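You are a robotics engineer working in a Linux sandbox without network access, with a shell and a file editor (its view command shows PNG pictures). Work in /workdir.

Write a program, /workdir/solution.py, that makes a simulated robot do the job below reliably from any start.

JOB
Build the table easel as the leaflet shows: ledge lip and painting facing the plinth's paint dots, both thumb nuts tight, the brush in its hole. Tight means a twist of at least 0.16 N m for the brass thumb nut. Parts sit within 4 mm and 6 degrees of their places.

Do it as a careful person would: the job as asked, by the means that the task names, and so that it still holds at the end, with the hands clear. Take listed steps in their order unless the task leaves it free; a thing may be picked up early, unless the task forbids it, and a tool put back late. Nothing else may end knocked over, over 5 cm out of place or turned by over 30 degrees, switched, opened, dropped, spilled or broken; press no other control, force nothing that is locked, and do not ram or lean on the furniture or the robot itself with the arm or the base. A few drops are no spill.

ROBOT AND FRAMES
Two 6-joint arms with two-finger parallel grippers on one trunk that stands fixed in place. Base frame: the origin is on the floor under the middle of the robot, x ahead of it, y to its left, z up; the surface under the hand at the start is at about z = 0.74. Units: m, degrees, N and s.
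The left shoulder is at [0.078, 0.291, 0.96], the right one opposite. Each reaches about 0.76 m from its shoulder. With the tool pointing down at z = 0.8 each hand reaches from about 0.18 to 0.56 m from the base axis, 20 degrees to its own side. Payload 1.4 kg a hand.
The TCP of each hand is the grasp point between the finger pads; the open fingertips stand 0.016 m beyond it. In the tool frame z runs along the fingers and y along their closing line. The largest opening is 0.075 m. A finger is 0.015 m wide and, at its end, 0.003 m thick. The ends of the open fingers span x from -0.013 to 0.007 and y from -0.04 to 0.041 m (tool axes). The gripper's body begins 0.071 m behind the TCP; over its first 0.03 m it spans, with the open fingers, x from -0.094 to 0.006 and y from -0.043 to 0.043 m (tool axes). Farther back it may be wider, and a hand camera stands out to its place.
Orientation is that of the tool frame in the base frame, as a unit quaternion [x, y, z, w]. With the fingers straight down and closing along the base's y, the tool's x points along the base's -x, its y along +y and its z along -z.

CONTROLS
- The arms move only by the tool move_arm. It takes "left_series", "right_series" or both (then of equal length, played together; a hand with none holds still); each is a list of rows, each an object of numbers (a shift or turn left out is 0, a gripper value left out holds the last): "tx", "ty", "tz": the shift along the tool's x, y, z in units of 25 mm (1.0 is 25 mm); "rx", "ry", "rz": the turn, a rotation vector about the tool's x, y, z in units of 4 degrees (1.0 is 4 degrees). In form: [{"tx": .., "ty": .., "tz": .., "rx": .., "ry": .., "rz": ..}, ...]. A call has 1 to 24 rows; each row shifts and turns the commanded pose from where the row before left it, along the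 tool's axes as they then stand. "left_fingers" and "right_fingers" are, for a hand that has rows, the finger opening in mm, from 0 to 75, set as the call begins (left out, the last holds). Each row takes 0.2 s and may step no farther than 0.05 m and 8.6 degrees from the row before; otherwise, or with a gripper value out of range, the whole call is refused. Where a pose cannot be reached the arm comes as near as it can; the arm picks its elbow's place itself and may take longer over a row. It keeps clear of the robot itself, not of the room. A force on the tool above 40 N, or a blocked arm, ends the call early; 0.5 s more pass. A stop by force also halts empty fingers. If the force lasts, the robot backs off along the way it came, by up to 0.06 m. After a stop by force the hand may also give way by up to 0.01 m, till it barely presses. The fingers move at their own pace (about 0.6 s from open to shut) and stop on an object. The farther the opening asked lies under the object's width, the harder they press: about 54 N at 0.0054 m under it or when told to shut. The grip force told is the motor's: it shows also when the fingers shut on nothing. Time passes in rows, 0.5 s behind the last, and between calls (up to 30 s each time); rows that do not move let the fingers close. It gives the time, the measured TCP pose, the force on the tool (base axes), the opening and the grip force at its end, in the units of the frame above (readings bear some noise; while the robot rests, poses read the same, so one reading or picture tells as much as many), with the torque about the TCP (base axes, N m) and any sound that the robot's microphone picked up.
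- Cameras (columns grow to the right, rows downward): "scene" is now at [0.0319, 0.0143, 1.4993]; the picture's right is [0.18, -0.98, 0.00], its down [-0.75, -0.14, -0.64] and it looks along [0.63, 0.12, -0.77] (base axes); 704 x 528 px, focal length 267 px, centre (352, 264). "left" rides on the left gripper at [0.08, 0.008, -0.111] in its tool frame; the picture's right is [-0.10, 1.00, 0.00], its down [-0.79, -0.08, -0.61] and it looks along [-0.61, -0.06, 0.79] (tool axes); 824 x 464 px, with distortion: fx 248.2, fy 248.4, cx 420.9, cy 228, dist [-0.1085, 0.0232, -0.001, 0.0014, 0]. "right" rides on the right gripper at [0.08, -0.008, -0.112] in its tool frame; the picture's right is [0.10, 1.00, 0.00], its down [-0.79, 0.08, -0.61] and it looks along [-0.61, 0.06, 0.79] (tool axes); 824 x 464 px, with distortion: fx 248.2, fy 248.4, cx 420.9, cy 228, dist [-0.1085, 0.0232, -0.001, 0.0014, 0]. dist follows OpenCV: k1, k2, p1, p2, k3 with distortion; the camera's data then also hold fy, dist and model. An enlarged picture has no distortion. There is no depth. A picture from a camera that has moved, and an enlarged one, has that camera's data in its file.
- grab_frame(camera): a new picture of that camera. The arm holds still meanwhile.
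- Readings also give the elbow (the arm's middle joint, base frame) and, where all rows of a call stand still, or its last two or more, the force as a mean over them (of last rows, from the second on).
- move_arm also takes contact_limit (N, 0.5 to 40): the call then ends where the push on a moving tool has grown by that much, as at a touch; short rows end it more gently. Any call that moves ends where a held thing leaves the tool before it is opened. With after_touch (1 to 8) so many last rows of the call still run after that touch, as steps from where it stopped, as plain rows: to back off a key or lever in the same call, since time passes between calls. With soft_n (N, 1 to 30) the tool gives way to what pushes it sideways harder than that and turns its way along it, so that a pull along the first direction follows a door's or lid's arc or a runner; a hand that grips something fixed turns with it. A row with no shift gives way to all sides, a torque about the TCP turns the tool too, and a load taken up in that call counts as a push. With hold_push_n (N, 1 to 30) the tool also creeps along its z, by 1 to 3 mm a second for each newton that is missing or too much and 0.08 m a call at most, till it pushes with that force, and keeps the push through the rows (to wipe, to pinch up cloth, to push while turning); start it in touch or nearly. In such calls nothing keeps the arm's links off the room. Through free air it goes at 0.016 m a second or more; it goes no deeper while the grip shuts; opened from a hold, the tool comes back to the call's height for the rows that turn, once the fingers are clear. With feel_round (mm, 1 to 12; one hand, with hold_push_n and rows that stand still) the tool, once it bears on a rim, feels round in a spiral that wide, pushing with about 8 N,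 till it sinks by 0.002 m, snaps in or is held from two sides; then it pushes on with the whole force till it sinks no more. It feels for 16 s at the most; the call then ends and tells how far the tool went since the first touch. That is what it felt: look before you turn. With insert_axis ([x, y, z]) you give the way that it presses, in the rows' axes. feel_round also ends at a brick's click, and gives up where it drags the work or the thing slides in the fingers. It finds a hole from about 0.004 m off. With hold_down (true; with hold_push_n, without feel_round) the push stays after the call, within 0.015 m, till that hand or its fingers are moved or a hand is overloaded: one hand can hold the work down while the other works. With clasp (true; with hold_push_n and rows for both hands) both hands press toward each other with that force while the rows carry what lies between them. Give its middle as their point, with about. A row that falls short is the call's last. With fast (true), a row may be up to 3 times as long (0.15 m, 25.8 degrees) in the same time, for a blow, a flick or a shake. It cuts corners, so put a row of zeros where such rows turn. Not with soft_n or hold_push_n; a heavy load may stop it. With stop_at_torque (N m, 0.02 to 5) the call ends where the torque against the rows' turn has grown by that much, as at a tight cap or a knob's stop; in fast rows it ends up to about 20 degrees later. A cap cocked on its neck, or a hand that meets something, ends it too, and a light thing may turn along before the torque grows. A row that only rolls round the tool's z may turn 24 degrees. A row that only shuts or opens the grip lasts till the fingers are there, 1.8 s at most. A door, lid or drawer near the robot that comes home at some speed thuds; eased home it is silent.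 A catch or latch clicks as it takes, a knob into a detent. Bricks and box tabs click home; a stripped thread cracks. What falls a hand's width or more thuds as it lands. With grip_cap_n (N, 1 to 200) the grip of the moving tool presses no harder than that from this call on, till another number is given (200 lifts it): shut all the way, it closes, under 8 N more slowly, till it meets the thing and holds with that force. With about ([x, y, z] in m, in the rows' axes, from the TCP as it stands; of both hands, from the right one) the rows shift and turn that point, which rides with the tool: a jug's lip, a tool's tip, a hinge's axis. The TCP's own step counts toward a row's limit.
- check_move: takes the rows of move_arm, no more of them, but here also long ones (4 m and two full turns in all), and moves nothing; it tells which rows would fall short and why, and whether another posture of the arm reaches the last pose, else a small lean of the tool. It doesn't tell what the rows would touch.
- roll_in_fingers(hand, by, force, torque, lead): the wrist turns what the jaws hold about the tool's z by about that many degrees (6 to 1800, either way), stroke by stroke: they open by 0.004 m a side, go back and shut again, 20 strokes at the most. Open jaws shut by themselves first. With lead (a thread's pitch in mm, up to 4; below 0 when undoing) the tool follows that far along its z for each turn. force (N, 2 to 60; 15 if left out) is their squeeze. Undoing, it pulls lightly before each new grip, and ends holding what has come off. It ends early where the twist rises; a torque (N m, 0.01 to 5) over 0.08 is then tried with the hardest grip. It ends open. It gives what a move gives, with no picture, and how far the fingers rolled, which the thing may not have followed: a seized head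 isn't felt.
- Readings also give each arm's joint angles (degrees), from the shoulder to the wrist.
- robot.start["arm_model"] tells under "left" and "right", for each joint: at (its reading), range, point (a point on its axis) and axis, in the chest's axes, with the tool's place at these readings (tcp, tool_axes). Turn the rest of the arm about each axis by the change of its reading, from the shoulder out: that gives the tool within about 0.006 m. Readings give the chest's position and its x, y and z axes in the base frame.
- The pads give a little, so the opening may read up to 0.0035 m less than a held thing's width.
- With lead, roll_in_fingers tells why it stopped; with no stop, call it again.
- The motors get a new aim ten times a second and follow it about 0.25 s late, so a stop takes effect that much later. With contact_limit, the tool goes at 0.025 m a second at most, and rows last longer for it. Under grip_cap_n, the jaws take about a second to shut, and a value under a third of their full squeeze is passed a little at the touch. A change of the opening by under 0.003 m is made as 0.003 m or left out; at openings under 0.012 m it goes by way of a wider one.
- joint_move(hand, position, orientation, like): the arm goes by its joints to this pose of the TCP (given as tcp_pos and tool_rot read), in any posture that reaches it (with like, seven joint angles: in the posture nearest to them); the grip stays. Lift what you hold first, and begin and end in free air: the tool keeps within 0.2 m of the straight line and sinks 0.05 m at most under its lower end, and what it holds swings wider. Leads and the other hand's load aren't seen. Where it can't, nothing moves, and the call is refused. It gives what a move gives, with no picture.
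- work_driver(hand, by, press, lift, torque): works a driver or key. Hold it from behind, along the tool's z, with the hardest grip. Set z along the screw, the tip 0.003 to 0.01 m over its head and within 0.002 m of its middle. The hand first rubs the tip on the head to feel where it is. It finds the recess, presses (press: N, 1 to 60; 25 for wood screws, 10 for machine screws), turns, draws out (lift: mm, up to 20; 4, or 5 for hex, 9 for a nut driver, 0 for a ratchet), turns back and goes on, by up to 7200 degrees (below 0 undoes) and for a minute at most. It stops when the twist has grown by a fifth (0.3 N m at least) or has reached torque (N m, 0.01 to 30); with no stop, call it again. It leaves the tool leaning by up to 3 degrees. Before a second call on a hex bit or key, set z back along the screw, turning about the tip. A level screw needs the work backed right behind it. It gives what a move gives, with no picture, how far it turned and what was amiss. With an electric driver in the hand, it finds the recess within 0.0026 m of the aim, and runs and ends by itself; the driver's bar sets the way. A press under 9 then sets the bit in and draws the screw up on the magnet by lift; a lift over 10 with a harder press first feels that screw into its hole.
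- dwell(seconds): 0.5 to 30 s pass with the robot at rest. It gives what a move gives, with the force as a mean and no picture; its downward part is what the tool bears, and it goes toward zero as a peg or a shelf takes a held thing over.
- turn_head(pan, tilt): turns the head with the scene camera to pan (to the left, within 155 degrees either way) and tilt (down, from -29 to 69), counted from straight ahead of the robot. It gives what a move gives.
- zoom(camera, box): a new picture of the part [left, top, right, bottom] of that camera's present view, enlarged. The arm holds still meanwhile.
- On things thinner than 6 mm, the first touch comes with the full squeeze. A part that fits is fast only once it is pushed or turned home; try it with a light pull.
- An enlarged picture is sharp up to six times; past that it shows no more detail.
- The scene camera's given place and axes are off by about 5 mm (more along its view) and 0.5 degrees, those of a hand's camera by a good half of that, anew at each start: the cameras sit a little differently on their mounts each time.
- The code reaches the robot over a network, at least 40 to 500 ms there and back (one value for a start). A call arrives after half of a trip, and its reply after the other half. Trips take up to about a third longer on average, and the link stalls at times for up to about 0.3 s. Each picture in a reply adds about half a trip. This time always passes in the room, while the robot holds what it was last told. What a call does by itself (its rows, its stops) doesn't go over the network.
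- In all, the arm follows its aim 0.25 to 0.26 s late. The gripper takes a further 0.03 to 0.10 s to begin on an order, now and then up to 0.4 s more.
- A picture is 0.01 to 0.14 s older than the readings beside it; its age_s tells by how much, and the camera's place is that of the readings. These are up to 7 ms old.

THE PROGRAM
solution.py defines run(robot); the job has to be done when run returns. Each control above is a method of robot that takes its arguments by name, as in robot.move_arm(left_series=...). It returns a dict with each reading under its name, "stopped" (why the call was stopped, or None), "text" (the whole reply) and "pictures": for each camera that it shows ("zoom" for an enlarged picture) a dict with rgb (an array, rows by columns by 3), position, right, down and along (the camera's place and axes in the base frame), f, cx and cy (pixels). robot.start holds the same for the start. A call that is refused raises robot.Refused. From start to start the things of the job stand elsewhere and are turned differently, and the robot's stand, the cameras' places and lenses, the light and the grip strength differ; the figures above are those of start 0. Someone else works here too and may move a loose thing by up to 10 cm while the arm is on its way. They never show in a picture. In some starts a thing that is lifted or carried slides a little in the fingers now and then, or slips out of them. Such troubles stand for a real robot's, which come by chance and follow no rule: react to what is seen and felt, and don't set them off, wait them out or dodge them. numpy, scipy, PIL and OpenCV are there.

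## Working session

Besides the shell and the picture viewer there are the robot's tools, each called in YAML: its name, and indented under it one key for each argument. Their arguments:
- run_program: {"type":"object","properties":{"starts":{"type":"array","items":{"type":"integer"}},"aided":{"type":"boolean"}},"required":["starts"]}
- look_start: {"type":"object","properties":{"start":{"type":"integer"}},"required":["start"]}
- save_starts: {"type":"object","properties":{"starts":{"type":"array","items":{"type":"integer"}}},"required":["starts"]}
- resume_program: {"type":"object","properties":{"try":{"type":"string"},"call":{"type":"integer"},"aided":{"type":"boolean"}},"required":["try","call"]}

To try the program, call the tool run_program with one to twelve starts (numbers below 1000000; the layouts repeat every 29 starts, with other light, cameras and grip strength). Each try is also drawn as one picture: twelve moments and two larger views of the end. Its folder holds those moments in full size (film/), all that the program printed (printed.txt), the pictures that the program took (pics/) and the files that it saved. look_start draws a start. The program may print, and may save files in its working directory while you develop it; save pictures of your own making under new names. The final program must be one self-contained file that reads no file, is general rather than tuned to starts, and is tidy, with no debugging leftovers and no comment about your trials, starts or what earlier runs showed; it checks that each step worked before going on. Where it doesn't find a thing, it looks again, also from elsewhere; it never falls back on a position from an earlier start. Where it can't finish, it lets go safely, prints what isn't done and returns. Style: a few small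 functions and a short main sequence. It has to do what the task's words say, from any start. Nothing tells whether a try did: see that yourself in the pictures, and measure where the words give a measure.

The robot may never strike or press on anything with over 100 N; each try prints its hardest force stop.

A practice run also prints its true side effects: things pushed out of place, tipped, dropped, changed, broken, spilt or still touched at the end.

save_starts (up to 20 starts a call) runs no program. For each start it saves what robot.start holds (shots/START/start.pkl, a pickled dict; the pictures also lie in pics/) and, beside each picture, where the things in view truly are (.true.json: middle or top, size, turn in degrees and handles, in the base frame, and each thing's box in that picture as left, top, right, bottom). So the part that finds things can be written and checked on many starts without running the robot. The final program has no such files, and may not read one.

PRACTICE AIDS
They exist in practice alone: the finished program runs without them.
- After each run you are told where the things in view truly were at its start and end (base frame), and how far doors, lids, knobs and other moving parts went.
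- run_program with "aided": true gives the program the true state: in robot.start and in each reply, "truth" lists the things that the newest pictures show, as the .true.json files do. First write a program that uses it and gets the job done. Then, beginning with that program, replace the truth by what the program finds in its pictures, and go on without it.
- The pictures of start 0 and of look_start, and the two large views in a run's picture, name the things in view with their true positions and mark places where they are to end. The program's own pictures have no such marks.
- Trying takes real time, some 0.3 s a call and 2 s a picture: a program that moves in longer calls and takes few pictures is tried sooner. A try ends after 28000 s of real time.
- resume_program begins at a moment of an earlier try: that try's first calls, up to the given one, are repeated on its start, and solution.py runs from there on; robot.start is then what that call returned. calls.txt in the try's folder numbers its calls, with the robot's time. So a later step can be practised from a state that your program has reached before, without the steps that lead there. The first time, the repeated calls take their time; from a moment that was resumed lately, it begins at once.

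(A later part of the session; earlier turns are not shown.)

```bash
cd /workdir; wc -l src/*.py dev/*.py; cat src/a_geometry.py src/b_shapes.py
```

```text
   86 src/a_geometry.py
  168 src/b_shapes.py
  165 src/c_vision.py
  184 src/d_world.py
  146 src/e_arm.py
  123 src/f_plan.py
  123 src/g_bench.py
   67 src/z_debug.py
   23 dev/armx.py
   55 dev/dims.py
   13 dev/e1.py
   48 dev/exp1.py
   49 dev/exp2.py
   28 dev/exp3.py
   26 dev/exp4.py
   50 dev/kin.py
   26 dev/off.py
   45 dev/p1.py
   23 dev/t.py
   18 dev/t2.py
   28 dev/util.py
   15 dev/v1.py
   11 dev/v2.py
    3 dev/v3.py
   21 dev/v4.py
   34 dev/v5.py
   19 dev/v6.py
   46 dev/v7.py
   53 dev/vis0.py
 1696 total
"""Builds the table easel.

Lengths are in mm and angles in degrees; a pose is a 4 x 4 matrix. The parts are found by fitting
their outlines to the pictures, and the same fits calibrate the soft arms against the plinth.
"""
import functools
import itertools

import cv2
import numpy as np
from numpy.linalg import inv, norm
from scipy.spatial import ConvexHull
from scipy.spatial.transform import Rotation

cv2.setNumThreads(1)
rng = np.random.default_rng(0)


class Trouble(Exception):
    """A step did not work."""


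# ---------------------------------------------------------------- poses

def shift(x=0.0, y=0.0, z=0.0):
    x, y, z = np.broadcast_arrays(x, y, z)
    T = np.zeros(x.shape + (4, 4)) + np.eye(4)
    T[..., 0, 3], T[..., 1, 3], T[..., 2, 3] = x, y, z
    return T


def turn(axis, angle):
    i, j = {'x': (1, 2), 'y': (2, 0), 'z': (0, 1)}[axis]
    a = np.radians(angle)
    T = np.zeros(np.shape(a) + (4, 4)) + np.eye(4)
    T[..., i, i] = T[..., j, j] = np.cos(a)
    T[..., j, i], T[..., i, j] = np.sin(a), -np.sin(a)
    return T


def pose(place, rotation):
    T = shift(*np.moveaxis(np.asarray(place, float), -1, 0))
    T[..., :3, :3] = rotation.as_matrix()
    return T


def twist(v):
    """The pose of a shift v[:3] and a rotation vector v[3:]."""
    v = np.array(v, float)
    return pose(v[..., :3], Rotation.from_rotvec(v[..., 3:], degrees=True))


def untwist(T):
    return np.concatenate([T[..., :3, 3], Rotation.from_matrix(T[..., :3, :3]).as_rotvec(degrees=True)], -1)


def apply(T, points):
    return points @ np.swapaxes(T[..., :3, :3], -1, -2) + T[..., None, :3, 3]


def between(A, B, steps):
    """Poses on the straight way from A (left out) to B."""
    return A @ twist(np.linspace(0, 1, steps + 1)[1:, None] * untwist(inv(A) @ B))


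def products(*lists):
    """Every product of one pose from each list."""
    out = np.eye(4)[None]
    for poses in lists:
        out = (out[:, None] @ np.reshape(poses, (1, -1, 4, 4))).reshape(-1, 4, 4)
    return out


def pointing(heading, tilt):
    """Tool orientations: fingers down, then swung by tilt toward the heading."""
    return products(turn('z', heading), turn('y', 180 - np.asarray(tilt, float)))


def yaw(T):
    return np.degrees(np.arctan2(T[1, 0] - T[0, 1], T[0, 0] + T[1, 1]))


def lean(T):
    return np.degrees(np.arccos(np.clip(T[..., 2, 2], -1, 1)))


# ---------------------------------------------------------------- shapes

def some(items, count):
    return items[np.linspace(0, len(items) - 1, min(count, len(items))).astype(int)]


def square(x, y, half_x, half_y=None):
    return np.array([[-1, -1], [1, -1], [1, 1], [-1, 1]]) * [half_x, half_y or half_x] + [x, y]


def circle(x, y, radius, corners=24):
    a = np.arange(corners) * 2 * np.pi / corners
    return np.c_[np.cos(a), np.sin(a)] * radius + [x, y]


def level(outline, *heights):
    return np.vstack([np.c_[outline, np.full(len(outline), z)] for z in heights])


def box(x, y, z):
    return np.array(list(itertools.product(x, y, z)), float)


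class Shape:
    """Convex solids with points along their edges, and spots whose colour is known."""

    def __init__(self, spacing=3.0):
        self.spacing, self.solids, self.corners = spacing, [], np.zeros((0, 3))
        self.edges = np.zeros((0, 5, 3))  # point, direction, the normals of both faces, number of the feature
        self.features = 0
        self.spots, self.spot_colours = np.zeros((0, 2, 3)), np.zeros(0, int)  # point and normal

    def _edge(self, a, b, normals):
        count = max(1, round(norm(b - a) / self.spacing))
        rows = [[a + (b - a) * (i + 0.5) / count, (b - a) / norm(b - a), *normals, [self.features] * 3]
                for i in range(count)]
        self.edges = np.concatenate([self.edges, rows])

    def paint(self, points, normal, colour):
        if colour:
            self.spots = np.concatenate([self.spots, [[p, normal] for p in points]])
            self.spot_colours = np.r_[self.spot_colours, [COLOURS.index(colour)] * len(points)]
        return self

    def solid(self, corners, colour=None):
        hull, self.features = ConvexHull(corners), self.features + 1
        normals = hull.equations[:, :3]
        self.solids.append(np.unique(hull.equations.round(5), axis=0))
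        for i, (triangle, neighbours) in enumerate(zip(hull.simplices, hull.neighbors)):
            for k, j in enumerate(neighbours):
                if j > i and normals[i] @ normals[j] < 0.9999:
                    self._edge(*corners[np.delete(triangle, k)], normals[[i, j]])
            a, b, c = corners[triangle]
            count = int(norm(np.cross(b - a, c - a)) / (16 * self.spacing ** 2) + rng.random())
            if count:
                self.paint(rng.dirichlet([2, 2, 2], count) @ [a, b, c], normals[i], colour)
        self.planes = np.vstack(self.solids)
        self.firsts = np.cumsum([0] + [len(s) for s in self.solids[:-1]])
        thinned = np.unique((self.edges[:, 0] / max(5, self.spacing)).round(), axis=0, return_index=True)[1]
        self.corners = np.vstack([self.corners, corners])
        self.points = np.vstack([some(self.corners, 80), self.edges[thinned, 0]])
        self.low, self.high = self.corners.min(0), self.corners.max(0)
        return self

    def mark(self, outline, z, colour='dark', facing=1):
        """A hole, groove or dot in a level face."""
        ring, normal = level(outline, z), np.array([0, 0, facing])
        self.features += 1
        for a, b in zip(ring, np.roll(ring, -1, 0)):
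            self._edge(a, b, [normal, normal])
        keep = ~np.all((self.spots[:, 0] > ring.min(0) - 1) & (self.spots[:, 0] < ring.max(0) + 1), 1)
        self.spots, self.spot_colours = self.spots[keep], self.spot_colours[keep]
        inner = ring[::max(1, len(ring) // 4)]
        self.paint(ring.mean(0) + 0.35 * (inner - ring.mean(0)), normal, colour)
        return self

    def distance(self, points):
        """About how far points lie outside the shape (below 0: inside)."""
        heights = points @ self.planes[:, :3].T + self.planes[:, 3]
        return np.maximum.reduceat(heights, self.firsts, -1).min(-1)

    def hides(self, eye, points, grow):
        """Whether the shape, grown a little, stands between the eye and each point."""
        here = points @ self.planes[:, :3].T + self.planes[:, 3] - grow
        there = self.planes[:, :3] @ eye + self.planes[:, 3] - grow
        crossing = here / (here - there + 1e-9)
        enters = np.maximum.reduceat(np.where(here > 0, np.where(there > 0, 2, crossing), 0), self.firsts, 1)
        leaves = np.minimum.reduceat(np.where((there > 0) & (here <= 0), crossing, 1), self.firsts, 1)
        return (enters < leaves).any(1)


COLOURS = ['dark', 'wood', 'walnut', 'brass', 'green', 'red', 'board']
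TABLE = 740.0
POST_X, POST_Y, BRUSH_HOLE = 25.0, 85.0, (-45.0, -85.0)


def plinth_shape():
    shape = Shape(4).solid(box((-70, 70), (-110, 110), (-25.5, 0)), 'wood').mark(circle(*BRUSH_HOLE, 6.65, 16), 0)
    for y in (-POST_Y, POST_Y):
        shape.mark(square(POST_X, y, 8.3), 0)
    for i, colour in enumerate(['red', 'green', None, None, None, None]):
        shape.mark(circle(-43.5 - 2.3 * (i % 2), 76.7 - 21.7 * i, 7.9, 12), 0, colour)
    return shape


def bar_shape(x, half_height, hole, colour):
    shape = Shape().solid(box(x, (-108, 108), (0.4 - half_height, half_height)), colour)
    for y in (-POST_Y, POST_Y):
        shape.mark(hole + [0, y], half_height).mark(hole + [0, y], -half_height, facing=-1)
    return shape


def board_shape(x, y, *fittings):
    """A board whose middle lies at x, y from the canvas or brush that stands on it."""
    shape = Shape(6).solid(box((x - 160, x + 160), (y - 130, y + 130), (0.5, 8)), 'board')
    for corners in fittings:
        shape.solid(corners + [x, y, 0], 'wood')
    return shape


def lathe(shape, colour, *profile, corners=16):
    """Adds a round solid, given as pairs of height and radius."""
    return shape.solid(np.vstack([level(circle(0, 0, r, corners), z) for z, r in profile]), colour)


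@functools.cache
def hand_shape(opening):
    """Fingers, body, motor and camera, in the tool frame."""
    shape = Shape(7)
    for side in (-1, 1):
        sections = [((-2, 6), 3, 16), ((-16, 7), 7, 0), ((-88, 7), 30, -58)]
        rings = [box(x, side * (opening / 2 + np.array([0, thick])), [z]) for x, thick, z in sections]
        shape.solid(np.vstack(rings[:2])).solid(np.vstack(rings[1:]))
    wide = max(45, opening / 2 + 35)
    shape.solid(box((-94, 7), (-wide, wide), (-101, -58))).solid(level(circle(-44, 0, 35, 8), -200, -101))
    return shape.solid(box((-10, 90), (-14, 14), (-140, -126))).solid(box((79, 105), (-21, 21), (-140, -112)))


LINKS = [Shape(20).solid(box((-42, 42), (-48, 48), (-30, 300))),
         Shape(14).solid(np.vstack([box((-95, 40), (-42, 42), [-30]), box((-95, -25), (-38, 38), [275])])),
         Shape(14).solid(box((-36, 36), (-42, 42), (0, 105)))]
SHAPES = {
    'plinth': plinth_shape(),
    'upright': lathe(Shape().solid(np.vstack([level(square(0, 0, 6), -102.7, 81), level(square(0, 0, 8), -100.3, 78.6)]),
                                   'wood'), None, (81, 3), (102.5, 3), corners=12),
    'spacer': Shape(2).solid(level(square(0, 0, 14.85), -11.5, 12), 'walnut')
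    .mark(square(0, 0, 8.6), 12).mark(square(0, 0, 8.6), -12, facing=-1),
    'ledge': bar_shape((-37.2, 16), 8, square(0, 0, 8.6), 'wood').mark(square(0, 0, 6.6, 66), 8, None)
    .solid(box((-37.5, -33.5), (-108, 108), (8, 12))),
    'canvas': Shape().solid(box((-6, 6), (-65, 65), (-50, 50))).paint(box([-6], (-18, 0, 18), (-8, 4)), [-1, 0, 0], 'red'),
    'clamp bar': bar_shape((-16, 16), 8, square(0, 0, 8.6), 'walnut').mark(square(0, 0, 6.6, 66), -8, None, -1),
    'rail': bar_shape((-12, 12), 5, circle(0, 0, 3.65, 12), 'wood'),
    'nut': lathe(lathe(Shape(2), 'brass', (-2.5, 13.7), (6.3, 13.7), (7.5, 12.7), corners=24),
                 'brass', (-7.5, 8), (-2.5, 8)).mark(circle(0, 0, 3.05, 12), 7.5),
    'brush': lathe(lathe(lathe(Shape(4), 'green', (-67.5, 6), (0, 5.8), (25.5, 5)), None, (25.5, 5), (43, 4.7)),
                   None, (43, 4.7), (52, 5), (67, 2)),
    'bar board': board_shape(-131, 0, box((-130, 87), (-60, -50), (8, 16)), box((-130, 87), (50, 60), (8, 16)),
                             box((116, 145), (-75, 75), (8, 22))),
    'upright board': board_shape(-120, 60, box((-100, 0), (-50, -40), (8, 16)), box((-100, 0), (50, 60), (8, 16)),
                                 box((100, 140), (-80, -40), (8, 30)), box((118, 122), (18, 22), (8, 18)),
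                                 box((118, 122), (88, 92), (8, 18))),
    'room': Shape(500).solid(box((-400, 1200), (-1500, 1500), (-200, 0)))
    .solid(box((-900, 1200), (-900, -680), (0, 1000))),
    'deck': Shape(20).solid(box((-100, 157), (-460, 460), (800, 895))),
    'leaflet': Shape(10).solid(np.vstack([box((-96, 96), (-210, 210), [2]), box([36], (-210, 210), [265])])),
}
```

```bash
cd /workdir; cat src/c_vision.py src/d_world.py
```

```text
# ---------------------------------------------------------------- pictures

def ramp(value, low, high):
    return np.clip((value - low) / (high - low), 0, 1)


def colour_maps(rgb):
    """How well each pixel agrees with each of the COLOURS."""
    r, g, b = np.moveaxis(np.log(cv2.GaussianBlur(rgb.astype(np.float32), (0, 0), 0.7) + 6), -1, 0)
    bright = np.exp(np.maximum(r, g))
    warm, yellow = r - g, g - b
    glare = 0.6 * ramp(np.exp(r), 245, 255)
    return [ramp(bright, 105, 55),
            np.maximum(glare, ramp(r - b, 0.02, 0.12) * ramp(warm, -0.08, -0.02) * ramp(warm, 0.4, 0.3)
                       * ramp(yellow, 0.8, 0.55) * ramp(bright, 55, 85)),
            ramp(warm, 0.14, 0.22) * ramp(warm, 0.8, 0.6) * ramp(yellow - warm, 0.15, 0.02) * ramp(bright, 20, 35),
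            np.maximum(glare, ramp(yellow, 0.4, 0.7) * ramp(warm, -0.15, -0.05) * ramp(warm, 0.5, 0.38)
                       * ramp(bright, 45, 70)),
            ramp(warm, -0.3, -0.5) * ramp(yellow, 0.2, 0.4),
            ramp(warm, 0.5, 0.8) * ramp(yellow, 0.5, 0.3) * ramp(bright, 45, 70),
            ramp(yellow, 0.05, -0.02) * ramp(abs(warm), 0.18, 0.1) * ramp(bright, 45, 70) * ramp(bright, 250, 230)]


class Lens:
    """Where points in a camera's frame fall in its picture."""

    def __init__(self, picture):
        self.focal = np.array([picture['f'], picture.get('fy', picture['f'])])
        self.centre, self.size = np.array([picture['cx'], picture['cy']]), np.array(picture['rgb'].shape[1::-1])
        self.distortion = picture.get('dist')

    def pixels(self, points):
        depth = np.maximum(points[..., 2], 1)
        x, y = points[..., 0] / depth, points[..., 1] / depth
        if self.distortion is not None:
            k1, k2, p1, p2 = self.distortion[:4]
            r = x * x + y * y
            gain = 1 + k1 * r + k2 * r * r
            x, y = x * gain + 2 * p1 * x * y + p2 * (r + 2 * x * x), y * gain + p1 * (r + 2 * y * y) + 2 * p2 * x * y
        return np.stack([x, y], -1) * self.focal + self.centre

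    def holds(self, pixels, border=3):
        return ((pixels > border) & (pixels < self.size - 1 - border)).all(-1)

    def box(self, points, border):
        """A part of the picture, of the picture's proportions, that holds the points."""
        pixels = np.clip(self.pixels(points), 0, self.size)
        low, high = pixels.min(0) - border, pixels.max(0) + border
        half = self.size / 2 * np.clip(((high - low) / self.size).max(), 1 / 6, 1)
        middle = np.clip((low + high) / 2, half, self.size - half)
        return np.r_[middle - half, middle + half].round().astype(int).tolist()


class View(Lens):
    """A picture, prepared for matching shapes against it. Poses here are in the camera's frame."""

    def __init__(self, picture, camera):
        super().__init__(picture)
        self.camera, rgb = camera, np.ascontiguousarray(picture['rgb'])
        self.lab = cv2.GaussianBlur(cv2.cvtColor(rgb, cv2.COLOR_RGB2LAB).astype(np.float32), (0, 0), 0.7)
        gx, gy = (cv2.Sobel(self.lab, -1, i, 1 - i, scale=1 / 8) for i in (1, 0))
        xx, yy, xy = (np.einsum('ijk,ijk->ij', a, b) for a, b in ((gx, gx), (gy, gy), (gx, gy)))
        strength = xx + yy + 6 ** 2
        self.maps = [np.dstack([(yy - xx) / strength, -2 * xy / strength, *colour_maps(rgb)])]
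        for _ in range(5):
            self.maps.append(cv2.pyrDown(self.maps[-1]) * np.float32([1.5] * 2 + [1] * len(COLOURS)))

    def sample(self, pixels, channel, blur=0):
        maps = self.maps[blur]
        x, y = (np.clip(pixels[..., i] / 2 ** blur + 0.5, 0, maps.shape[1 - i] - 1).astype(int) for i in (0, 1))
        return maps[y, x, channel] * self.holds(pixels, 0)

    def outline(self, edges, T):
        """Where the edge points fall, and which way the edges run there."""
        pixels = self.pixels(apply(T, edges[:, 0]))
        along = self.pixels(apply(T, edges[:, 0] + 0.1 * edges[:, 1])) - pixels
        return pixels, along / (norm(along, axis=-1, keepdims=True) + 1e-9)

    def colour_score(self, spots, colours, T, blur=0):
        seen, score = facing(spots[:, 0], spots[:, 1], T), 0
        found = self.sample(self.pixels(apply(T, spots[:, 0])), colours + 2, blur) * seen
        for colour in set(colours):
            own = colours == colour
            score = score + found[..., own].sum(-1) / (seen[..., own].sum(-1) + 0.1) / len(set(colours))
        return score

    def edge_score(self, edges, T, blur):
        (pixels, along), seen = self.outline(edges, T), showing(edges, T)
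        x, y = along[..., 0], along[..., 1]
        agreement = self.sample(pixels, 0, blur) * (x * x - y * y) + self.sample(pixels, 1, blur) * 2 * x * y
        return (agreement * seen).sum(-1) / (seen.sum(-1) + 1)

    def misses(self, edges, T, window):
        """How far each edge point lies off the nearest edge in the picture, and how a twist of T changes that."""
        pixels, along = self.outline(edges, T)
        across, steps = along[:, ::-1] * [1, -1], np.arange(-window - 1, window + 1.1, 0.5)
        nudged = self.pixels(apply(T @ twist(np.eye(6) * 0.01), edges[:, 0]))
        slopes = ((nudged - pixels) * across).sum(-1).T / 0.01
        profile = 0
        for side in (-1, 0, 1):
            grid = np.float32((pixels + side * along)[:, None] + steps[:, None] * across[:, None])
            profile = profile + cv2.remap(self.lab, grid, None, cv2.INTER_CUBIC, borderMode=cv2.BORDER_REPLICATE) / 3
        contrast = norm(profile[:, 2:] - profile[:, :-2], axis=-1)
        before, here, after, steps = contrast[:, :-2], contrast[:, 1:-1], contrast[:, 2:], steps[2:-2]
        merit = here ** 0.5 * (here >= before) * (here > after) * (here > 2.5) / (1 + (steps / window) ** 2)
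        best = np.arange(len(edges)), merit.argmax(1)
        peak = steps[best[1]] + 0.25 * (before - after)[best] / ((before - 2 * here + after)[best] - 1e-6)
        return np.where(merit[best] > 0, peak, 99), slopes


def facing(points, normals, T):
    eye = inv(T)[..., :3, 3]
    return eye @ normals.T > (points * normals).sum(-1)


def showing(edges, T):
    """Edges that show: creases on a face toward the camera, and the outline of round bodies."""
    one, other = (facing(edges[:, 0], edges[:, i], T) for i in (2, 3))
    bend = (edges[:, 2] * edges[:, 3]).sum(-1)
    return (one ^ other) | one & other & ((bend < 0.8) | (bend > 0.9999))


def fit(view, shape, T, spread, in_sight):
    """Fits the shape near T. Gives its pose, that pose's covariance and a score from 0 to 1."""
    def visible(T):
        edges = shape.edges[showing(shape.edges, T)]
        return some(edges[in_sight(T, edges[:, 0])], 400)

    edges, middle, cloud = visible(T), np.zeros(6), spread
    if len(edges) < 15:
        return T, spread, 0
    slopes = view.misses(edges, T, 1)[1]
    spots = some(np.flatnonzero(in_sight(T, shape.spots[:, 0])), 60)
    edges = some(shape.edges[in_sight(T, shape.edges[:, 0], False)], 600)
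    edges = some(edges[showing(edges, T @ twist(rng.multivariate_normal(middle, spread, 8))).any(0)], 130)
    for _ in range(14):
        width = np.sqrt(np.mean((slopes @ cloud * slopes).sum(1)))
        if width < 0.8:
            break
        blur, tries = int(np.clip(np.log2(width) - 0.3, 0, 5)), rng.multivariate_normal(middle, cloud, 200)
        poses = T @ twist(tries)
        scores = view.edge_score(edges, poses, blur) - 0.004 * (tries @ inv(spread) * tries).sum(1)
        scores += 0.5 * view.colour_score(shape.spots[spots], shape.spot_colours[spots], poses, max(blur - 1, 0))
        best = tries[np.argsort(-scores)[:16]]
        middle, cloud = best[:8].mean(0), 0.35 * cloud + 0.65 * np.cov(best.T)
    start, T, prior = T, T @ twist(middle), inv(spread) / 4
    for window in (4, 3, 2, 1.5):
        edges = visible(T) if window > 2 else edges
        if len(edges) < 15:
            return T, spread, 0
        (misses, slopes), step, back = view.misses(edges, T, window), np.zeros(6), untwist(inv(T) @ start)
        for _ in range(4):
            weights = 1 / (1 + ((misses - slopes @ step) / (window / 3)) ** 2) ** 2
            information = slopes.T * weights @ slopes * min(2, 100 / len(edges))
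            pull = slopes.T @ (weights * misses) * min(2, 100 / len(edges))
            step = np.linalg.solve(information + prior, pull + prior @ back)
        T = T @ twist(step)
    hits = abs(misses - slopes @ step) < 0.8
    expected = inv(np.linalg.cholesky(slopes.T @ slopes + 20 * prior + 1e-6 * np.eye(6)))
    weakest = np.linalg.eigvalsh(expected @ (slopes.T * hits @ slopes + 20 * prior) @ expected.T)[0]
    features = edges[:, 4, 0].astype(int)
    share = np.average(hits, weights=np.bincount(features)[features] ** -0.5)
    return T, inv(information + 1e-5 * np.eye(6)), (2 * share + weakest) / 3


# ---------------------------------------------------------------- what is where

class Belief:
    """The small errors of every pose and calibration, estimated together as in a Kalman filter."""

    def __init__(self):
        self.x, self.P = np.zeros(0), np.zeros((0, 0))

    def claim(self, count):
        self.x, self.P = np.pad(self.x, (0, count)), np.pad(self.P, (0, count))
        return np.arange(len(self.x) - count, len(self.x))

    def fade(self, slots, keep, covariance):
        self.x[slots] *= keep
        self.P[slots] *= keep
        self.P[:, slots] *= keep
        self.P[np.ix_(slots, slots)] += covariance

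    def predict(self, camera, thing):
        """The thing's pose in the camera, and how it depends on the errors."""
        states = self.x + np.eye(len(self.x) + 1, len(self.x), -1) * 1e-3
        poses = inv(camera.pose(states)) @ thing.pose(states)
        return poses[0], untwist(inv(poses[0]) @ poses[1:]).T / 1e-3

    def update(self, camera, thing, seen, noise, fixed):
        """Takes in a sighting, unless it is too unlikely. The fixed errors stay as they are."""
        start = self.x.copy()
        for _ in range(3):
            expected, H = self.predict(camera, thing)
            surprise = untwist(inv(expected) @ seen) + H @ (self.x - start)
            weight = inv(H @ self.P @ H.T + noise)
            gain = self.P @ H.T @ weight
            gain[fixed] = 0
            self.x = start + gain @ surprise
        if surprise @ weight @ surprise > 45:
            self.x = start
            return False
        rest = np.eye(len(start)) - gain @ H
        self.P = rest @ self.P @ rest.T + gain @ noise @ gain.T
        return True


belief = Belief()


def spread(sigma, axes=np.eye(4)):
    """The covariance of a twist in the given axes, from its deviations along their parent's axes."""
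    back = np.kron(np.eye(2), axes[:3, :3].T)
    return back * np.square(sigma) @ back.T


class Thing:
    """A part or a camera. It stands on the table or rides on a parent: an arm or the plinth."""

    def __init__(self, kind):
        self.kind, self.shape, self.slots = kind, SHAPES.get(kind), belief.claim(6)
        self.base = self.parent = None

    def pose(self, state=None):
        own = self.base @ twist((belief.x if state is None else state)[..., self.slots])
        return self.parent.pose(state) @ own if self.parent else own

    def put(self, T, sigma, parent=None):
        self.parent, self.base = parent, inv(parent.pose()) @ T if parent else T
        belief.fade(self.slots, 0, spread(sigma, self.base))
        return self

    def loosen(self, sigma):
        belief.fade(self.slots, 1, spread(sigma, self.base))


def sight_test(view, shape, bodies):
    """A test of whether points of the shape are in the picture and clear of the bodies (shapes with poses)."""
    camera = view.camera.pose()

    def in_sight(T, points, own=True):
        clear = view.holds(view.pixels(apply(T, points))) & (apply(T, points)[:, 2] > 10)
        for other, place, grow in [(shape, camera @ T, -0.3)] * own + bodies:
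            there = inv(place) @ camera
            clear[clear] = ~other.hides(there[:3, 3], apply(there @ T, points[clear]), grow)
        return clear
    return in_sight


def guesses(view, shape, rest, centre, reach, bodies):
    """Likely poses, with scores, of a shape that lies as in rest but anywhere within reach of centre."""
    to_camera, radius = inv(view.camera.pose()), norm(shape.high - shape.low) / 2
    spots, colours = apply(rest, shape.spots[:, 0]), shape.spot_colours
    upward = np.flatnonzero(shape.spots[:, 1] @ rest[2, :3] > -0.5)
    main, key = np.bincount(colours[upward]).argmax(), colours[upward].min()
    keys = upward[colours[upward] == key]
    keys = keys[spots[keys, 2] > np.sort(spots[keys, 2])[-6:][0] - 1]
    grid = np.stack(np.meshgrid(*[np.arange(-reach, reach, 2.0) + c for c in centre[:2]], spots[keys, 2].mean()), -1)
    grid = grid.reshape(-1, 3)
    grid = grid[view.sample(view.pixels(apply(to_camera, grid)), key + 2) > 0.3]
    around = view.pixels(apply(to_camera, grid[:, None] + level(circle(0, 0, 12 if key != main else 7, 8), 0)))
    edgy = np.hypot(view.sample(around, 0, 1), view.sample(around, 1, 1)).max(1) > 0.4
    grid = rng.permutation(grid[edgy & (view.sample(around, main + 2).mean(1) > 0.25)])[:3000]
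    grid = grid[sight_test(view, shape, bodies)(to_camera, grid, False)]
    if not len(grid):
        return []
    count = min(len(grid) * int(radius / 2), 20000)
    poses = (shift(*np.resize(grid, (count, 3)).T[:2]) @ turn('z', rng.uniform(0, 360, count))
             @ shift(*-spots[rng.choice(keys, count)].T[:2]) @ rest)
    edges = shape.edges[(shape.edges[:, 2:4] @ rest[2, :3]).max(1) > -0.5]
    edges = some(edges[showing(edges, to_camera @ some(poses, 6)).any(0)], 48)
    chosen = np.concatenate([some(upward[colours[upward] == c], 12) for c in set(colours[upward])])
    coarse = np.log2(view.focal[0] / np.median(apply(to_camera, grid)[:, 2]) * min(radius / 6, 6))
    for stage, step in enumerate((9, 4.5, 2, 0)):
        blur = int(np.clip(coarse - 0.6 * stage + 0.5, 0, 5))
        scores = view.colour_score(shape.spots[chosen], colours[chosen], to_camera @ poses, max(blur - 2, 0))
        poses, scores = (a[np.argsort(-scores)[:1500]] for a in (poses, scores))
        scores = 0.5 * scores + view.edge_score(edges, to_camera @ poses, blur) - taken(view, shape, poses, bodies)
        order = np.argsort(-scores)
        cells = np.c_[poses[order, :2, 3] / max(8, radius / 4), poses[order, :2, :2].reshape(-1, 4) * 2].round()
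        best = order[np.sort(np.unique(cells, axis=0, return_index=True)[1])[:20 - 5 * stage]]
        if not step:
            return list(zip(scores[best], poses[best]))
        poses = np.repeat(poses[best], 60, 0)
        jitter = rng.normal(0, step, (len(poses), 4)) * [1, 1, 0.5, min(60 / radius, 2)] * rng.random((len(poses), 1))
        poses[:, :3, :3] = (turn('z', jitter[:, 3]) @ poses)[:, :3, :3]
        poses[:, :3, 3] += jitter[:, :3]


def taken(view, shape, poses, bodies):
    """Whether what the picture shows at each pose belongs to a part that is known already."""
    eye, filled = view.camera.pose()[:3, 3], np.zeros(len(poses), bool)
    for other, T, _ in bodies:
        near = norm(poses[:, :3, 3] - T[:3, 3], axis=1) < norm(other.high) + 40
        if other in PART_SHAPES and near.any():
            points = apply(poses[near], 0.7 * some(shape.edges, 9)[:, 0]).reshape(-1, 3)
            points += 30 * (points - eye) / norm(points - eye, axis=1, keepdims=True)
            covered = other.hides(apply(inv(T), eye[None])[0], apply(inv(T), points), 1)
            filled[near] |= covered.reshape(-1, 9).mean(1) > 0.7
    return filled


def sighting(view, thing, T, covariance, bodies):
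    """Fits the thing near T, a pose in the camera. Gives a score from 0 to 1, the pose and its noise."""
    shape, in_sight = thing.shape, sight_test(view, thing.shape, bodies)
    seen, noise, score = fit(view, shape, T, covariance, in_sight)
    shown = in_sight(seen, shape.spots[:, 0]) & facing(shape.spots[:, 0], shape.spots[:, 1], seen)
    if shown.sum() > 3:
        score = 0.75 * score + 0.25 * view.colour_score(shape.spots[shown], shape.spot_colours[shown], seen)
    size = norm(shape.high - shape.low)
    ray = np.r_[inv(seen)[:3, 3], 0, 0, 0] * (0.001 + 0.35 / size)
    return score, seen, noise + np.outer(ray, ray) + spread([0.1] * 3 + [0.03 + 12 / size] * 3)


def search(thing, views, centre, reach, bodies, enough=0.55):
    """Looks for the thing within reach of centre, and puts it where it matches best. Gives the score."""
    def match(T, view, rest):
        camera = view.camera.pose()
        score, seen, noise = sighting(view, thing, inv(camera) @ T, spread([4, 4, 4, tip, tip, 3], T), bodies)
        edges = shape.edges[showing(shape.edges, seen)]
        shown = sight_test(view, shape, bodies)(seen, edges[:, 0], False).mean()
        whole = view.holds(view.pixels(apply(seen, edges[:, 0]))).all()
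        score *= min(1, 0.6 + 0.6 * shown) * (0.8 + 0.2 * whole) * ~taken(view, shape, camera @ seen[None], bodies)[0]
        return score, camera @ seen, view, rest, noise

    shape, (drop, tip) = thing.shape, WOBBLE.get(thing.kind, (5, 5))
    rests = [shift(z=TABLE + height) @ way for way, height in RESTS[thing.kind]]
    found = [(*guess, view, rest) for view in views for rest in rests
             for guess in guesses(view, shape, rest, centre, reach, bodies)]
    matches = [match(*guess[1:]) for guess in sorted(found, key=lambda guess: -guess[0])[:6]]
    if not matches:
        return 0
    _, T, view, rest, _ = max(matches, key=lambda m: m[0])
    matches += [match(T @ twin, view, rest) for twin in TWINS.get(thing.kind, [])]
    score, T, view, rest, noise = max(matches, key=lambda m: m[0])
    if score > enough:
        thing.put(shift(*T[:2, 3]) @ turn('z', yaw(T @ inv(rest))) @ rest, [30, 30, drop, tip, tip, 10])
        belief.update(view.camera, thing, inv(view.camera.pose()) @ T, noise, view.camera.slots)
    return score


UP = np.eye(4)
RESTS = {'plinth': [(UP, 26)], 'canvas': [(UP, 58)], 'brush': [(UP, 75.5)], 'ledge': [(UP, 24)], 'clamp bar': [(UP, 24)],
         'rail': [(UP, 21)], 'upright': [(turn('x', 90), 24)], 'spacer': [(UP, 16)], 'nut': [(UP, 10)]}
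WOBBLE = {'plinth': (0.01, 0.01), 'canvas': (1, 1), 'brush': (1, 1), 'spacer': (4, 10), 'nut': (4, 12), 'upright': (3, 2)}
TWINS = {'upright': [shift(z=-22) @ turn('y', 180), UP], 'ledge': [turn('z', 180), shift(-21) @ turn('z', 180)]}
PART_SHAPES = [SHAPES[kind] for kind in RESTS if kind != 'plinth']
```

```bash
cd /workdir; cat src/e_arm.py src/f_plan.py
```

```text
# ---------------------------------------------------------------- arms

LIMITS = np.array([[-148, -88, 2, -88, 2, -118], [173, 118, 175, 88, 178, 118]], float)
UPPER_ARM, FOREARM, WRIST, HAND = 264.0, np.array([-60.0, 0, 245]), 74.0, np.array([44, 0, 166.4])
FRICTION = np.array([0.6, 1.3, -1.3, 1.3, 0.6, 0.8])  # how far a joint may stick, with the sign to shake it by


def frames(side, q):
    """Upper arm, forearm, wrist and tool at joint angles q, seen from the shoulder."""
    upper = turn('z', side * q[..., 0]) @ shift(20) @ turn('y', q[..., 1])
    fore = upper @ shift(z=UPPER_ARM) @ turn('y', q[..., 2])
    wrist = fore @ shift(*FOREARM) @ turn('y', q[..., 3])
    hand = wrist @ shift(z=WRIST) @ turn('x', side * (q[..., 4] - 90)) @ turn('z', side * q[..., 5])
    return [upper, fore, wrist, hand @ shift(*HAND)]


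def joint_angles(side, T):
    """The joint angles for tool poses T, seen from the shoulder. Out of reach, the elbow's angle is too small."""
    x, y, z = np.moveaxis(T[..., :3, 3] - T[..., :3, :3] @ HAND, -1, 0)
    azimuth, fore, bend = np.arctan2(y, x), norm(FOREARM), np.arctan2(-FOREARM[0], FOREARM[2])
    M = turn('z', -np.degrees(azimuth)) @ T
    pitch = np.arctan2(M[..., 0, 2], M[..., 2, 2]) % (2 * np.pi)
    r, z = np.hypot(x, y) - 20 - WRIST * np.sin(pitch), z - WRIST * np.cos(pitch)
    stretch = (r * r + z * z - UPPER_ARM ** 2 - fore ** 2) / (2 * UPPER_ARM * fore)
    elbow = np.arccos(np.clip(stretch, -1, 1))
    shoulder = np.arctan2(r, z) - np.arctan2(fore * np.sin(elbow), UPPER_ARM + fore * np.cos(elbow))
    swing, roll = -np.arcsin(np.clip(M[..., 1, 2], -1, 1)), np.arctan2(M[..., 1, 0], M[..., 1, 1])
    return np.degrees(np.stack([side * azimuth, shoulder, elbow + bend, pitch - shoulder - elbow - bend,
                                side * swing + np.pi / 2, side * roll], -1))


def margin(q):
    """How many degrees the joints keep from their ends, and the elbow from being stretched out."""
    return np.minimum(np.minimum(q - LIMITS[0], LIMITS[1] - q).min(-1), q[..., 2] - 28)


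def weight_on_joints(q):
    upper, fore, hand = np.moveaxis(np.sin(np.radians(np.cumsum(q[..., 1:4], -1) - [0, 14, 0])), -1, 0)
    wrist = hand * (0.08 + 0.065 * np.sin(np.radians(q[..., 4])))
    return np.stack([0 * wrist, wrist + 0.45 * fore + 0.87 * upper, wrist + 0.45 * fore, wrist, 0 * wrist, 0 * wrist], -1)


def camera_pose(picture):
    axes = np.transpose([picture['right'], picture['down'], picture['along']])
    return pose(np.multiply(picture['position'], 1000), Rotation.from_matrix(axes))


class Arm:
    """An arm whose true pose differs from its readings by errors that the belief learns."""

    def __init__(self, robot, name):
        self.robot, self.name, self.side = robot, name, 1 if name == 'right' else -1
        self.shoulder, self.slots = shift(60, -300 * self.side, 960), belief.claim(21)
        sigma = np.r_[[4] * 3, [0.6] * 3, [3] * 6, [2] * 3, [0.12] * 6]  # shoulder, joints, sag, passing errors
        belief.fade(self.slots, 0, np.diag(sigma ** 2))
        self.reply, self.held, self.opening, self.droop = robot.start, None, 75, np.zeros(6)
        self.aim = self.reading()
        self.q = joint_angles(self.side, self.aim)
        self.mount = inv(self.shoulder @ self.aim) @ camera_pose(robot.start['pictures'][name])
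        self.camera = Thing(name).put(self.pose() @ self.mount, [3, 3, 3, 0.4, 0.4, 0.4], self)

    def reading(self):
        place, quaternion = self.reply[self.name + '_tcp_pos'], self.reply[self.name + '_tool_rot']
        return inv(self.shoulder) @ pose(np.multiply(place, 1000), Rotation.from_quat(quaternion))

    def width(self):
        return self.reply[self.name + '_width'] * 1000

    def _errors(self, q, state):
        e = (belief.x if state is None else state)[..., self.slots]
        sag = weight_on_joints(q) * e[..., [12, 12, 13, 14, 14, 14]]
        return self.shoulder @ twist(e[..., :6]), e[..., 6:12] + e[..., 15:] + sag

    def links(self, q, state=None):
        shoulder, offsets = self._errors(q, state)
        return [shoulder @ T for T in frames(self.side, q + offsets)]

    def pose(self, state=None):
        return self.links(self.q, state)[-1]

    def solve(self, T):
        """The joint readings at which the tool truly stands at T, and their margin."""
        q = true = joint_angles(self.side, inv(self._errors(self.q, None)[0]) @ T)
        for _ in range(3):
            q = true - self._errors(q, None)[1]
        return q, np.minimum(margin(q), true[..., 2] - 28)

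    def bodies(self, q, opening=None):
        """The arm's shapes with their poses at joint readings q, without what it holds."""
        opening = self.opening if opening is None else opening
        return list(zip(LINKS + [hand_shape(round(opening))], self.links(q)))

    def note(self, q):
        keep = np.exp(-norm(q - self.q) / 40)
        belief.fade(self.slots[15:], keep, np.eye(6) * 0.12 ** 2 * (1 - keep ** 2))
        self.q = q

    def send(self, path, **options):
        """Aims the joints at each entry of path in turn, one row each."""
        aims = frames(self.side, np.array(path) + self.droop)[-1]
        for part in np.array_split(aims, (len(aims) + 23) // 24):
            steps = untwist(inv(np.concatenate([self.aim[None], part[:-1]])) @ part) / ([25] * 3 + [4] * 3)
            rows = [dict(zip(('tx', 'ty', 'tz', 'rx', 'ry', 'rz'), step)) for step in steps.tolist()]
            self.reply = self.robot.move_arm(**{self.name + '_series': rows}, **options)
            self.aim = part[-1]
            self.note(joint_angles(self.side, self.reading()))
            short = [key for key in self.reply if 'out of reach' in key]
            if self.reply['stopped'] or short:
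                self.aim = self.reading()
                raise Trouble(f'the {self.name} arm stopped: {self.reply["stopped"] or short[0]}')

    def aimed(self):
        return joint_angles(self.side, self.aim) - self.droop

    def follow(self, corners, step=36, **options):
        """Goes by straight lines in the joints, at most step mm a row, easing in and out."""
        corners = np.vstack([self.aimed(), corners])
        fine = np.vstack([np.linspace(a, b, 200 // len(corners) + 2) for a, b in zip(corners, corners[1:])])
        tools = frames(self.side, fine)[-1]
        moves = untwist(inv(tools[:-1]) @ tools[1:])
        way = np.r_[0, np.cumsum(np.maximum(norm(moves[:, :3], axis=1) / step, norm(moves[:, 3:], axis=1) / 7))]
        pace = np.r_[0.5, np.ones(int(way[-1])), 0.5]
        marks = np.cumsum(pace) / pace.sum() * way[-1]
        self.send(np.transpose([np.interp(marks, way, joint) for joint in fine.T]), **options)

    def line(self, T, step=15, **options):
        """Goes straight to T."""
        q, room = self.solve(between(self.pose(), T, 8))
        if room.min() < -2:
            raise Trouble(f'out of reach of the {self.name} arm')
        self.follow(q, step, **options)

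    def settle(self, T, within=0.8):
        """Shakes the joints loose of their friction so that the tool comes to rest at T."""
        for _ in range(3):
            q = self.solve(T)[0]
            self.send(q + np.outer(np.r_[np.linspace(1.4, 0.4, 10) * np.resize([1, -1], 10), 0], FRICTION))
            self.droop = np.clip(self.droop + 0.8 * (q - self.q), -1.5, 1.5)
            if norm((self.pose() - T)[:3, 3]) < within:
                break

    def fingers(self, opening, **options):
        self.send([self.aimed()], **{self.name + '_fingers': float(opening)}, **options)
        self.opening = max(opening, self.width())


# ---------------------------------------------------------------- planning

def clearance(moving, fixed, enough=20.0):
    """For each of a row of placings, how far the moving bodies keep from the fixed ones."""
    def inside(shape, poses, other):
        middle, radius = (shape.low + shape.high) / 2, norm(shape.high - shape.low) / 2
        near = np.flatnonzero((gaps > -3) & (other.distance(apply(poses, middle[None])[:, 0]) < radius + enough))
        for rows in np.array_split(near, len(near) // 200 + 1):
            points = apply(poses[rows], shape.points)
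            close = ((points > other.low - enough) & (points < other.high + enough)).all(-1)
            np.minimum.at(gaps, rows[np.nonzero(close)[0]], other.distance(points[close]))

    gaps = np.full(len(moving[0][1]), enough)
    for other, T in fixed:
        for shape, poses in moving[::-1]:
            if shape is not LINKS[0] or other is SHAPES['room']:
                inside(shape, inv(T) @ poses, other)
                if other.spacing < 20:
                    inside(other, inv(poses) @ T, shape)
    return gaps


def route(arm, goal, fixed):
    """Corners, in joint angles, of a way to goal on which the arm and what it holds keep clear."""
    def gaps(q):
        bodies = arm.bodies(q)
        if arm.held:
            bodies.append((arm.held.shape, bodies[-1][1] @ inv(arm.pose()) @ arm.held.pose()))
        return clearance(bodies, fixed, 30.0)

    def lack(corners):
        q = np.vstack([np.linspace(a, b, int(abs(b - a).max() / 2.5) + 2) for a, b in zip(corners, corners[1:])])
        from_ends = [np.abs(q - end).max(1) for end in (arm.q, goal)]
        wanted = np.minimum(25, np.minimum(*[gap - 1 + 0.6 * far for gap, far in zip(at_ends, from_ends)]))
        return np.maximum(wanted - gaps(q), 0).max()

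    at_ends, ways = gaps(np.array([arm.q, goal])), [np.array([arm.q, goal])]
    for size in np.linspace(5, 60, 90):
        lifts = size * (rng.normal([0, -0.5, -0.2, 0.3, 0, 0], [0.3, 0.4, 0.5, 0.5, 0.3, 0.3], (2, 6)))
        drawn = rng.uniform(0, 0.4, (2, 1)) * (goal - arm.q) * [[1], [-1]]
        vias = np.clip([arm.q, goal] + lifts + drawn, LIMITS[0] + [8, 45, 35, 5, 12, 5], LIMITS[1] - 10)
        ways.append(np.vstack([arm.q, vias, goal]))
    ways.sort(key=lambda way: np.abs(np.diff(way, axis=0)).max(1).sum())
    lacks = []
    for way in ways:
        lacks.append(lack(way))
        if lacks[-1] == 0:
            break
    if min(lacks) > 14:
        raise Trouble(f'no free way for the {arm.name} arm')
    return ways[np.argmin(lacks)][1:]


class Grasps:
    """The ways to hold a part: tool poses in its frame, with a cost each."""

    def __init__(self, kind, width, points, headings, tilts, skews=(0,), bite=8):
        self.width, self.opening = width, min(75, width + 24)
        rows = list(itertools.product(enumerate(points), headings, tilts))
        held = np.array([shift(*p) @ pointing(heading, tilt)[0] @ shift(z=-bite) for (_, p), heading, tilt in rows])
        cost = np.array([0.3 * rank + abs(tilt) / 90 for (rank, _), _, tilt in rows])
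        fits = clearance([(hand_shape(self.opening), held)], [(SHAPES[kind], UP)]) > 4
        self.held, self.cost = np.tile(held[fits], (len(skews), 1, 1)), np.tile(cost[fits], len(skews))
        self.taken, self.cost = self.held.copy(), self.cost + np.repeat(np.abs(skews), fits.sum()) / 6
        self.taken[:, :3, :3] = (turn('z', np.repeat(skews, fits.sum())) @ self.held)[:, :3, :3]


ALL_ROUND, SQUARE, ALONG = range(0, 360, 15), range(0, 360, 90), (-90, 90)
OFFSETS = (0, 15, -15, 30, -30)
GRASPS = {
    'upright': Grasps('upright', 16, [(0, 0, z) for z in (20, 35, 0, -20)], SQUARE, range(40, 101, 5), bite=4),
    'spacer': Grasps('spacer', 30, [(0, 0, 1), (0, 0, 5)], SQUARE, range(-40, 61, 5), (0, 15, -15, 30, -30)),
    'ledge': Grasps('ledge', 54, [(-10.6, y, 2) for y in OFFSETS], ALONG, range(-40, 51, 5)),
    'clamp bar': Grasps('clamp bar', 32, [(0, y, 1) for y in OFFSETS], ALONG, range(-40, 51, 5)),
    'rail': Grasps('rail', 24, [(0, y, 1) for y in OFFSETS], ALONG, range(-40, 51, 5)),
    'canvas': Grasps('canvas', 12, [(0, y, 30) for y in (0, 20, -20, 40, -40)], ALONG, range(-40, 91, 10),
                     (0, 8, -8, 16, -16, 24, -24)),
    'nut': Grasps('nut', 28, [(0, 0, 2.5)], ALL_ROUND, range(-30, 61, 5), bite=10),
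    'brush': Grasps('brush', 12, [(0, 0, 10), (0, 0, -10)], ALL_ROUND, range(20, 91, 10), bite=4),
}


def backed_off(T, distance=45.0):
    """Tool poses drawn back and up."""
    way = [0, 0, 1] - T[..., :3, 2]
    return shift(*np.moveaxis(distance * way / norm(way, axis=-1, keepdims=True), -1, 0)) @ T


def strain(arm, stages, opening, fixed, wanted=None):
    """The cost of standing at a series of stages, each a row of tool poses: infinite where the arm cannot."""
    solved = [arm.solve(T) for T in stages]
    room = np.min([room for _, room in solved], 0)
    cost = np.where((room > 2) & (True if wanted is None else wanted), np.maximum(0, 12 - room) ** 2 / 60, np.inf)
    for q, _ in solved:
        left = np.isfinite(cost)
        if left.any():
            gaps = clearance(arm.bodies(q[left], opening), fixed, 8.0)
            cost[left] += np.where(gaps > 0.5, np.maximum(0, 5 - gaps) ** 2 / 15, np.inf)
    return cost


def pick_costs(arm, kind, T, fixed, wanted=None):
    """For each grasp, the cost of taking up or setting down a part that lies at T."""
    grasps = GRASPS[kind]
    tools = T @ grasps.taken
    stages = [tools, backed_off(tools), backed_off(tools, 20), shift(z=35) @ tools]
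    return grasps.cost + strain(arm, stages, grasps.opening, fixed, wanted)


def place_costs(arm, kind, T, above, fixed, wanted=None):
    """For each grasp, the cost of lowering a part to T from above, and how high it has to be let go."""
    grasps = GRASPS[kind]
    heights = np.linspace(above, 0, int(above / 12) + 2)
    cost, lowest = np.zeros(len(grasps.held)), np.full(len(grasps.held), np.inf)
    going = np.ones(len(cost), bool) if wanted is None else wanted.copy()
    for height in heights:
        here = strain(arm, [shift(z=height) @ T @ grasps.held], grasps.width + 10, fixed, going)
        going &= np.isfinite(here)
        cost[going], lowest[going] = np.maximum(cost, here)[going], height
    slides = above - 65 if kind in ('spacer', 'ledge', 'clamp bar') else 0
    return np.where(lowest <= max(slides, 0), cost + lowest / 25, np.inf), lowest
```

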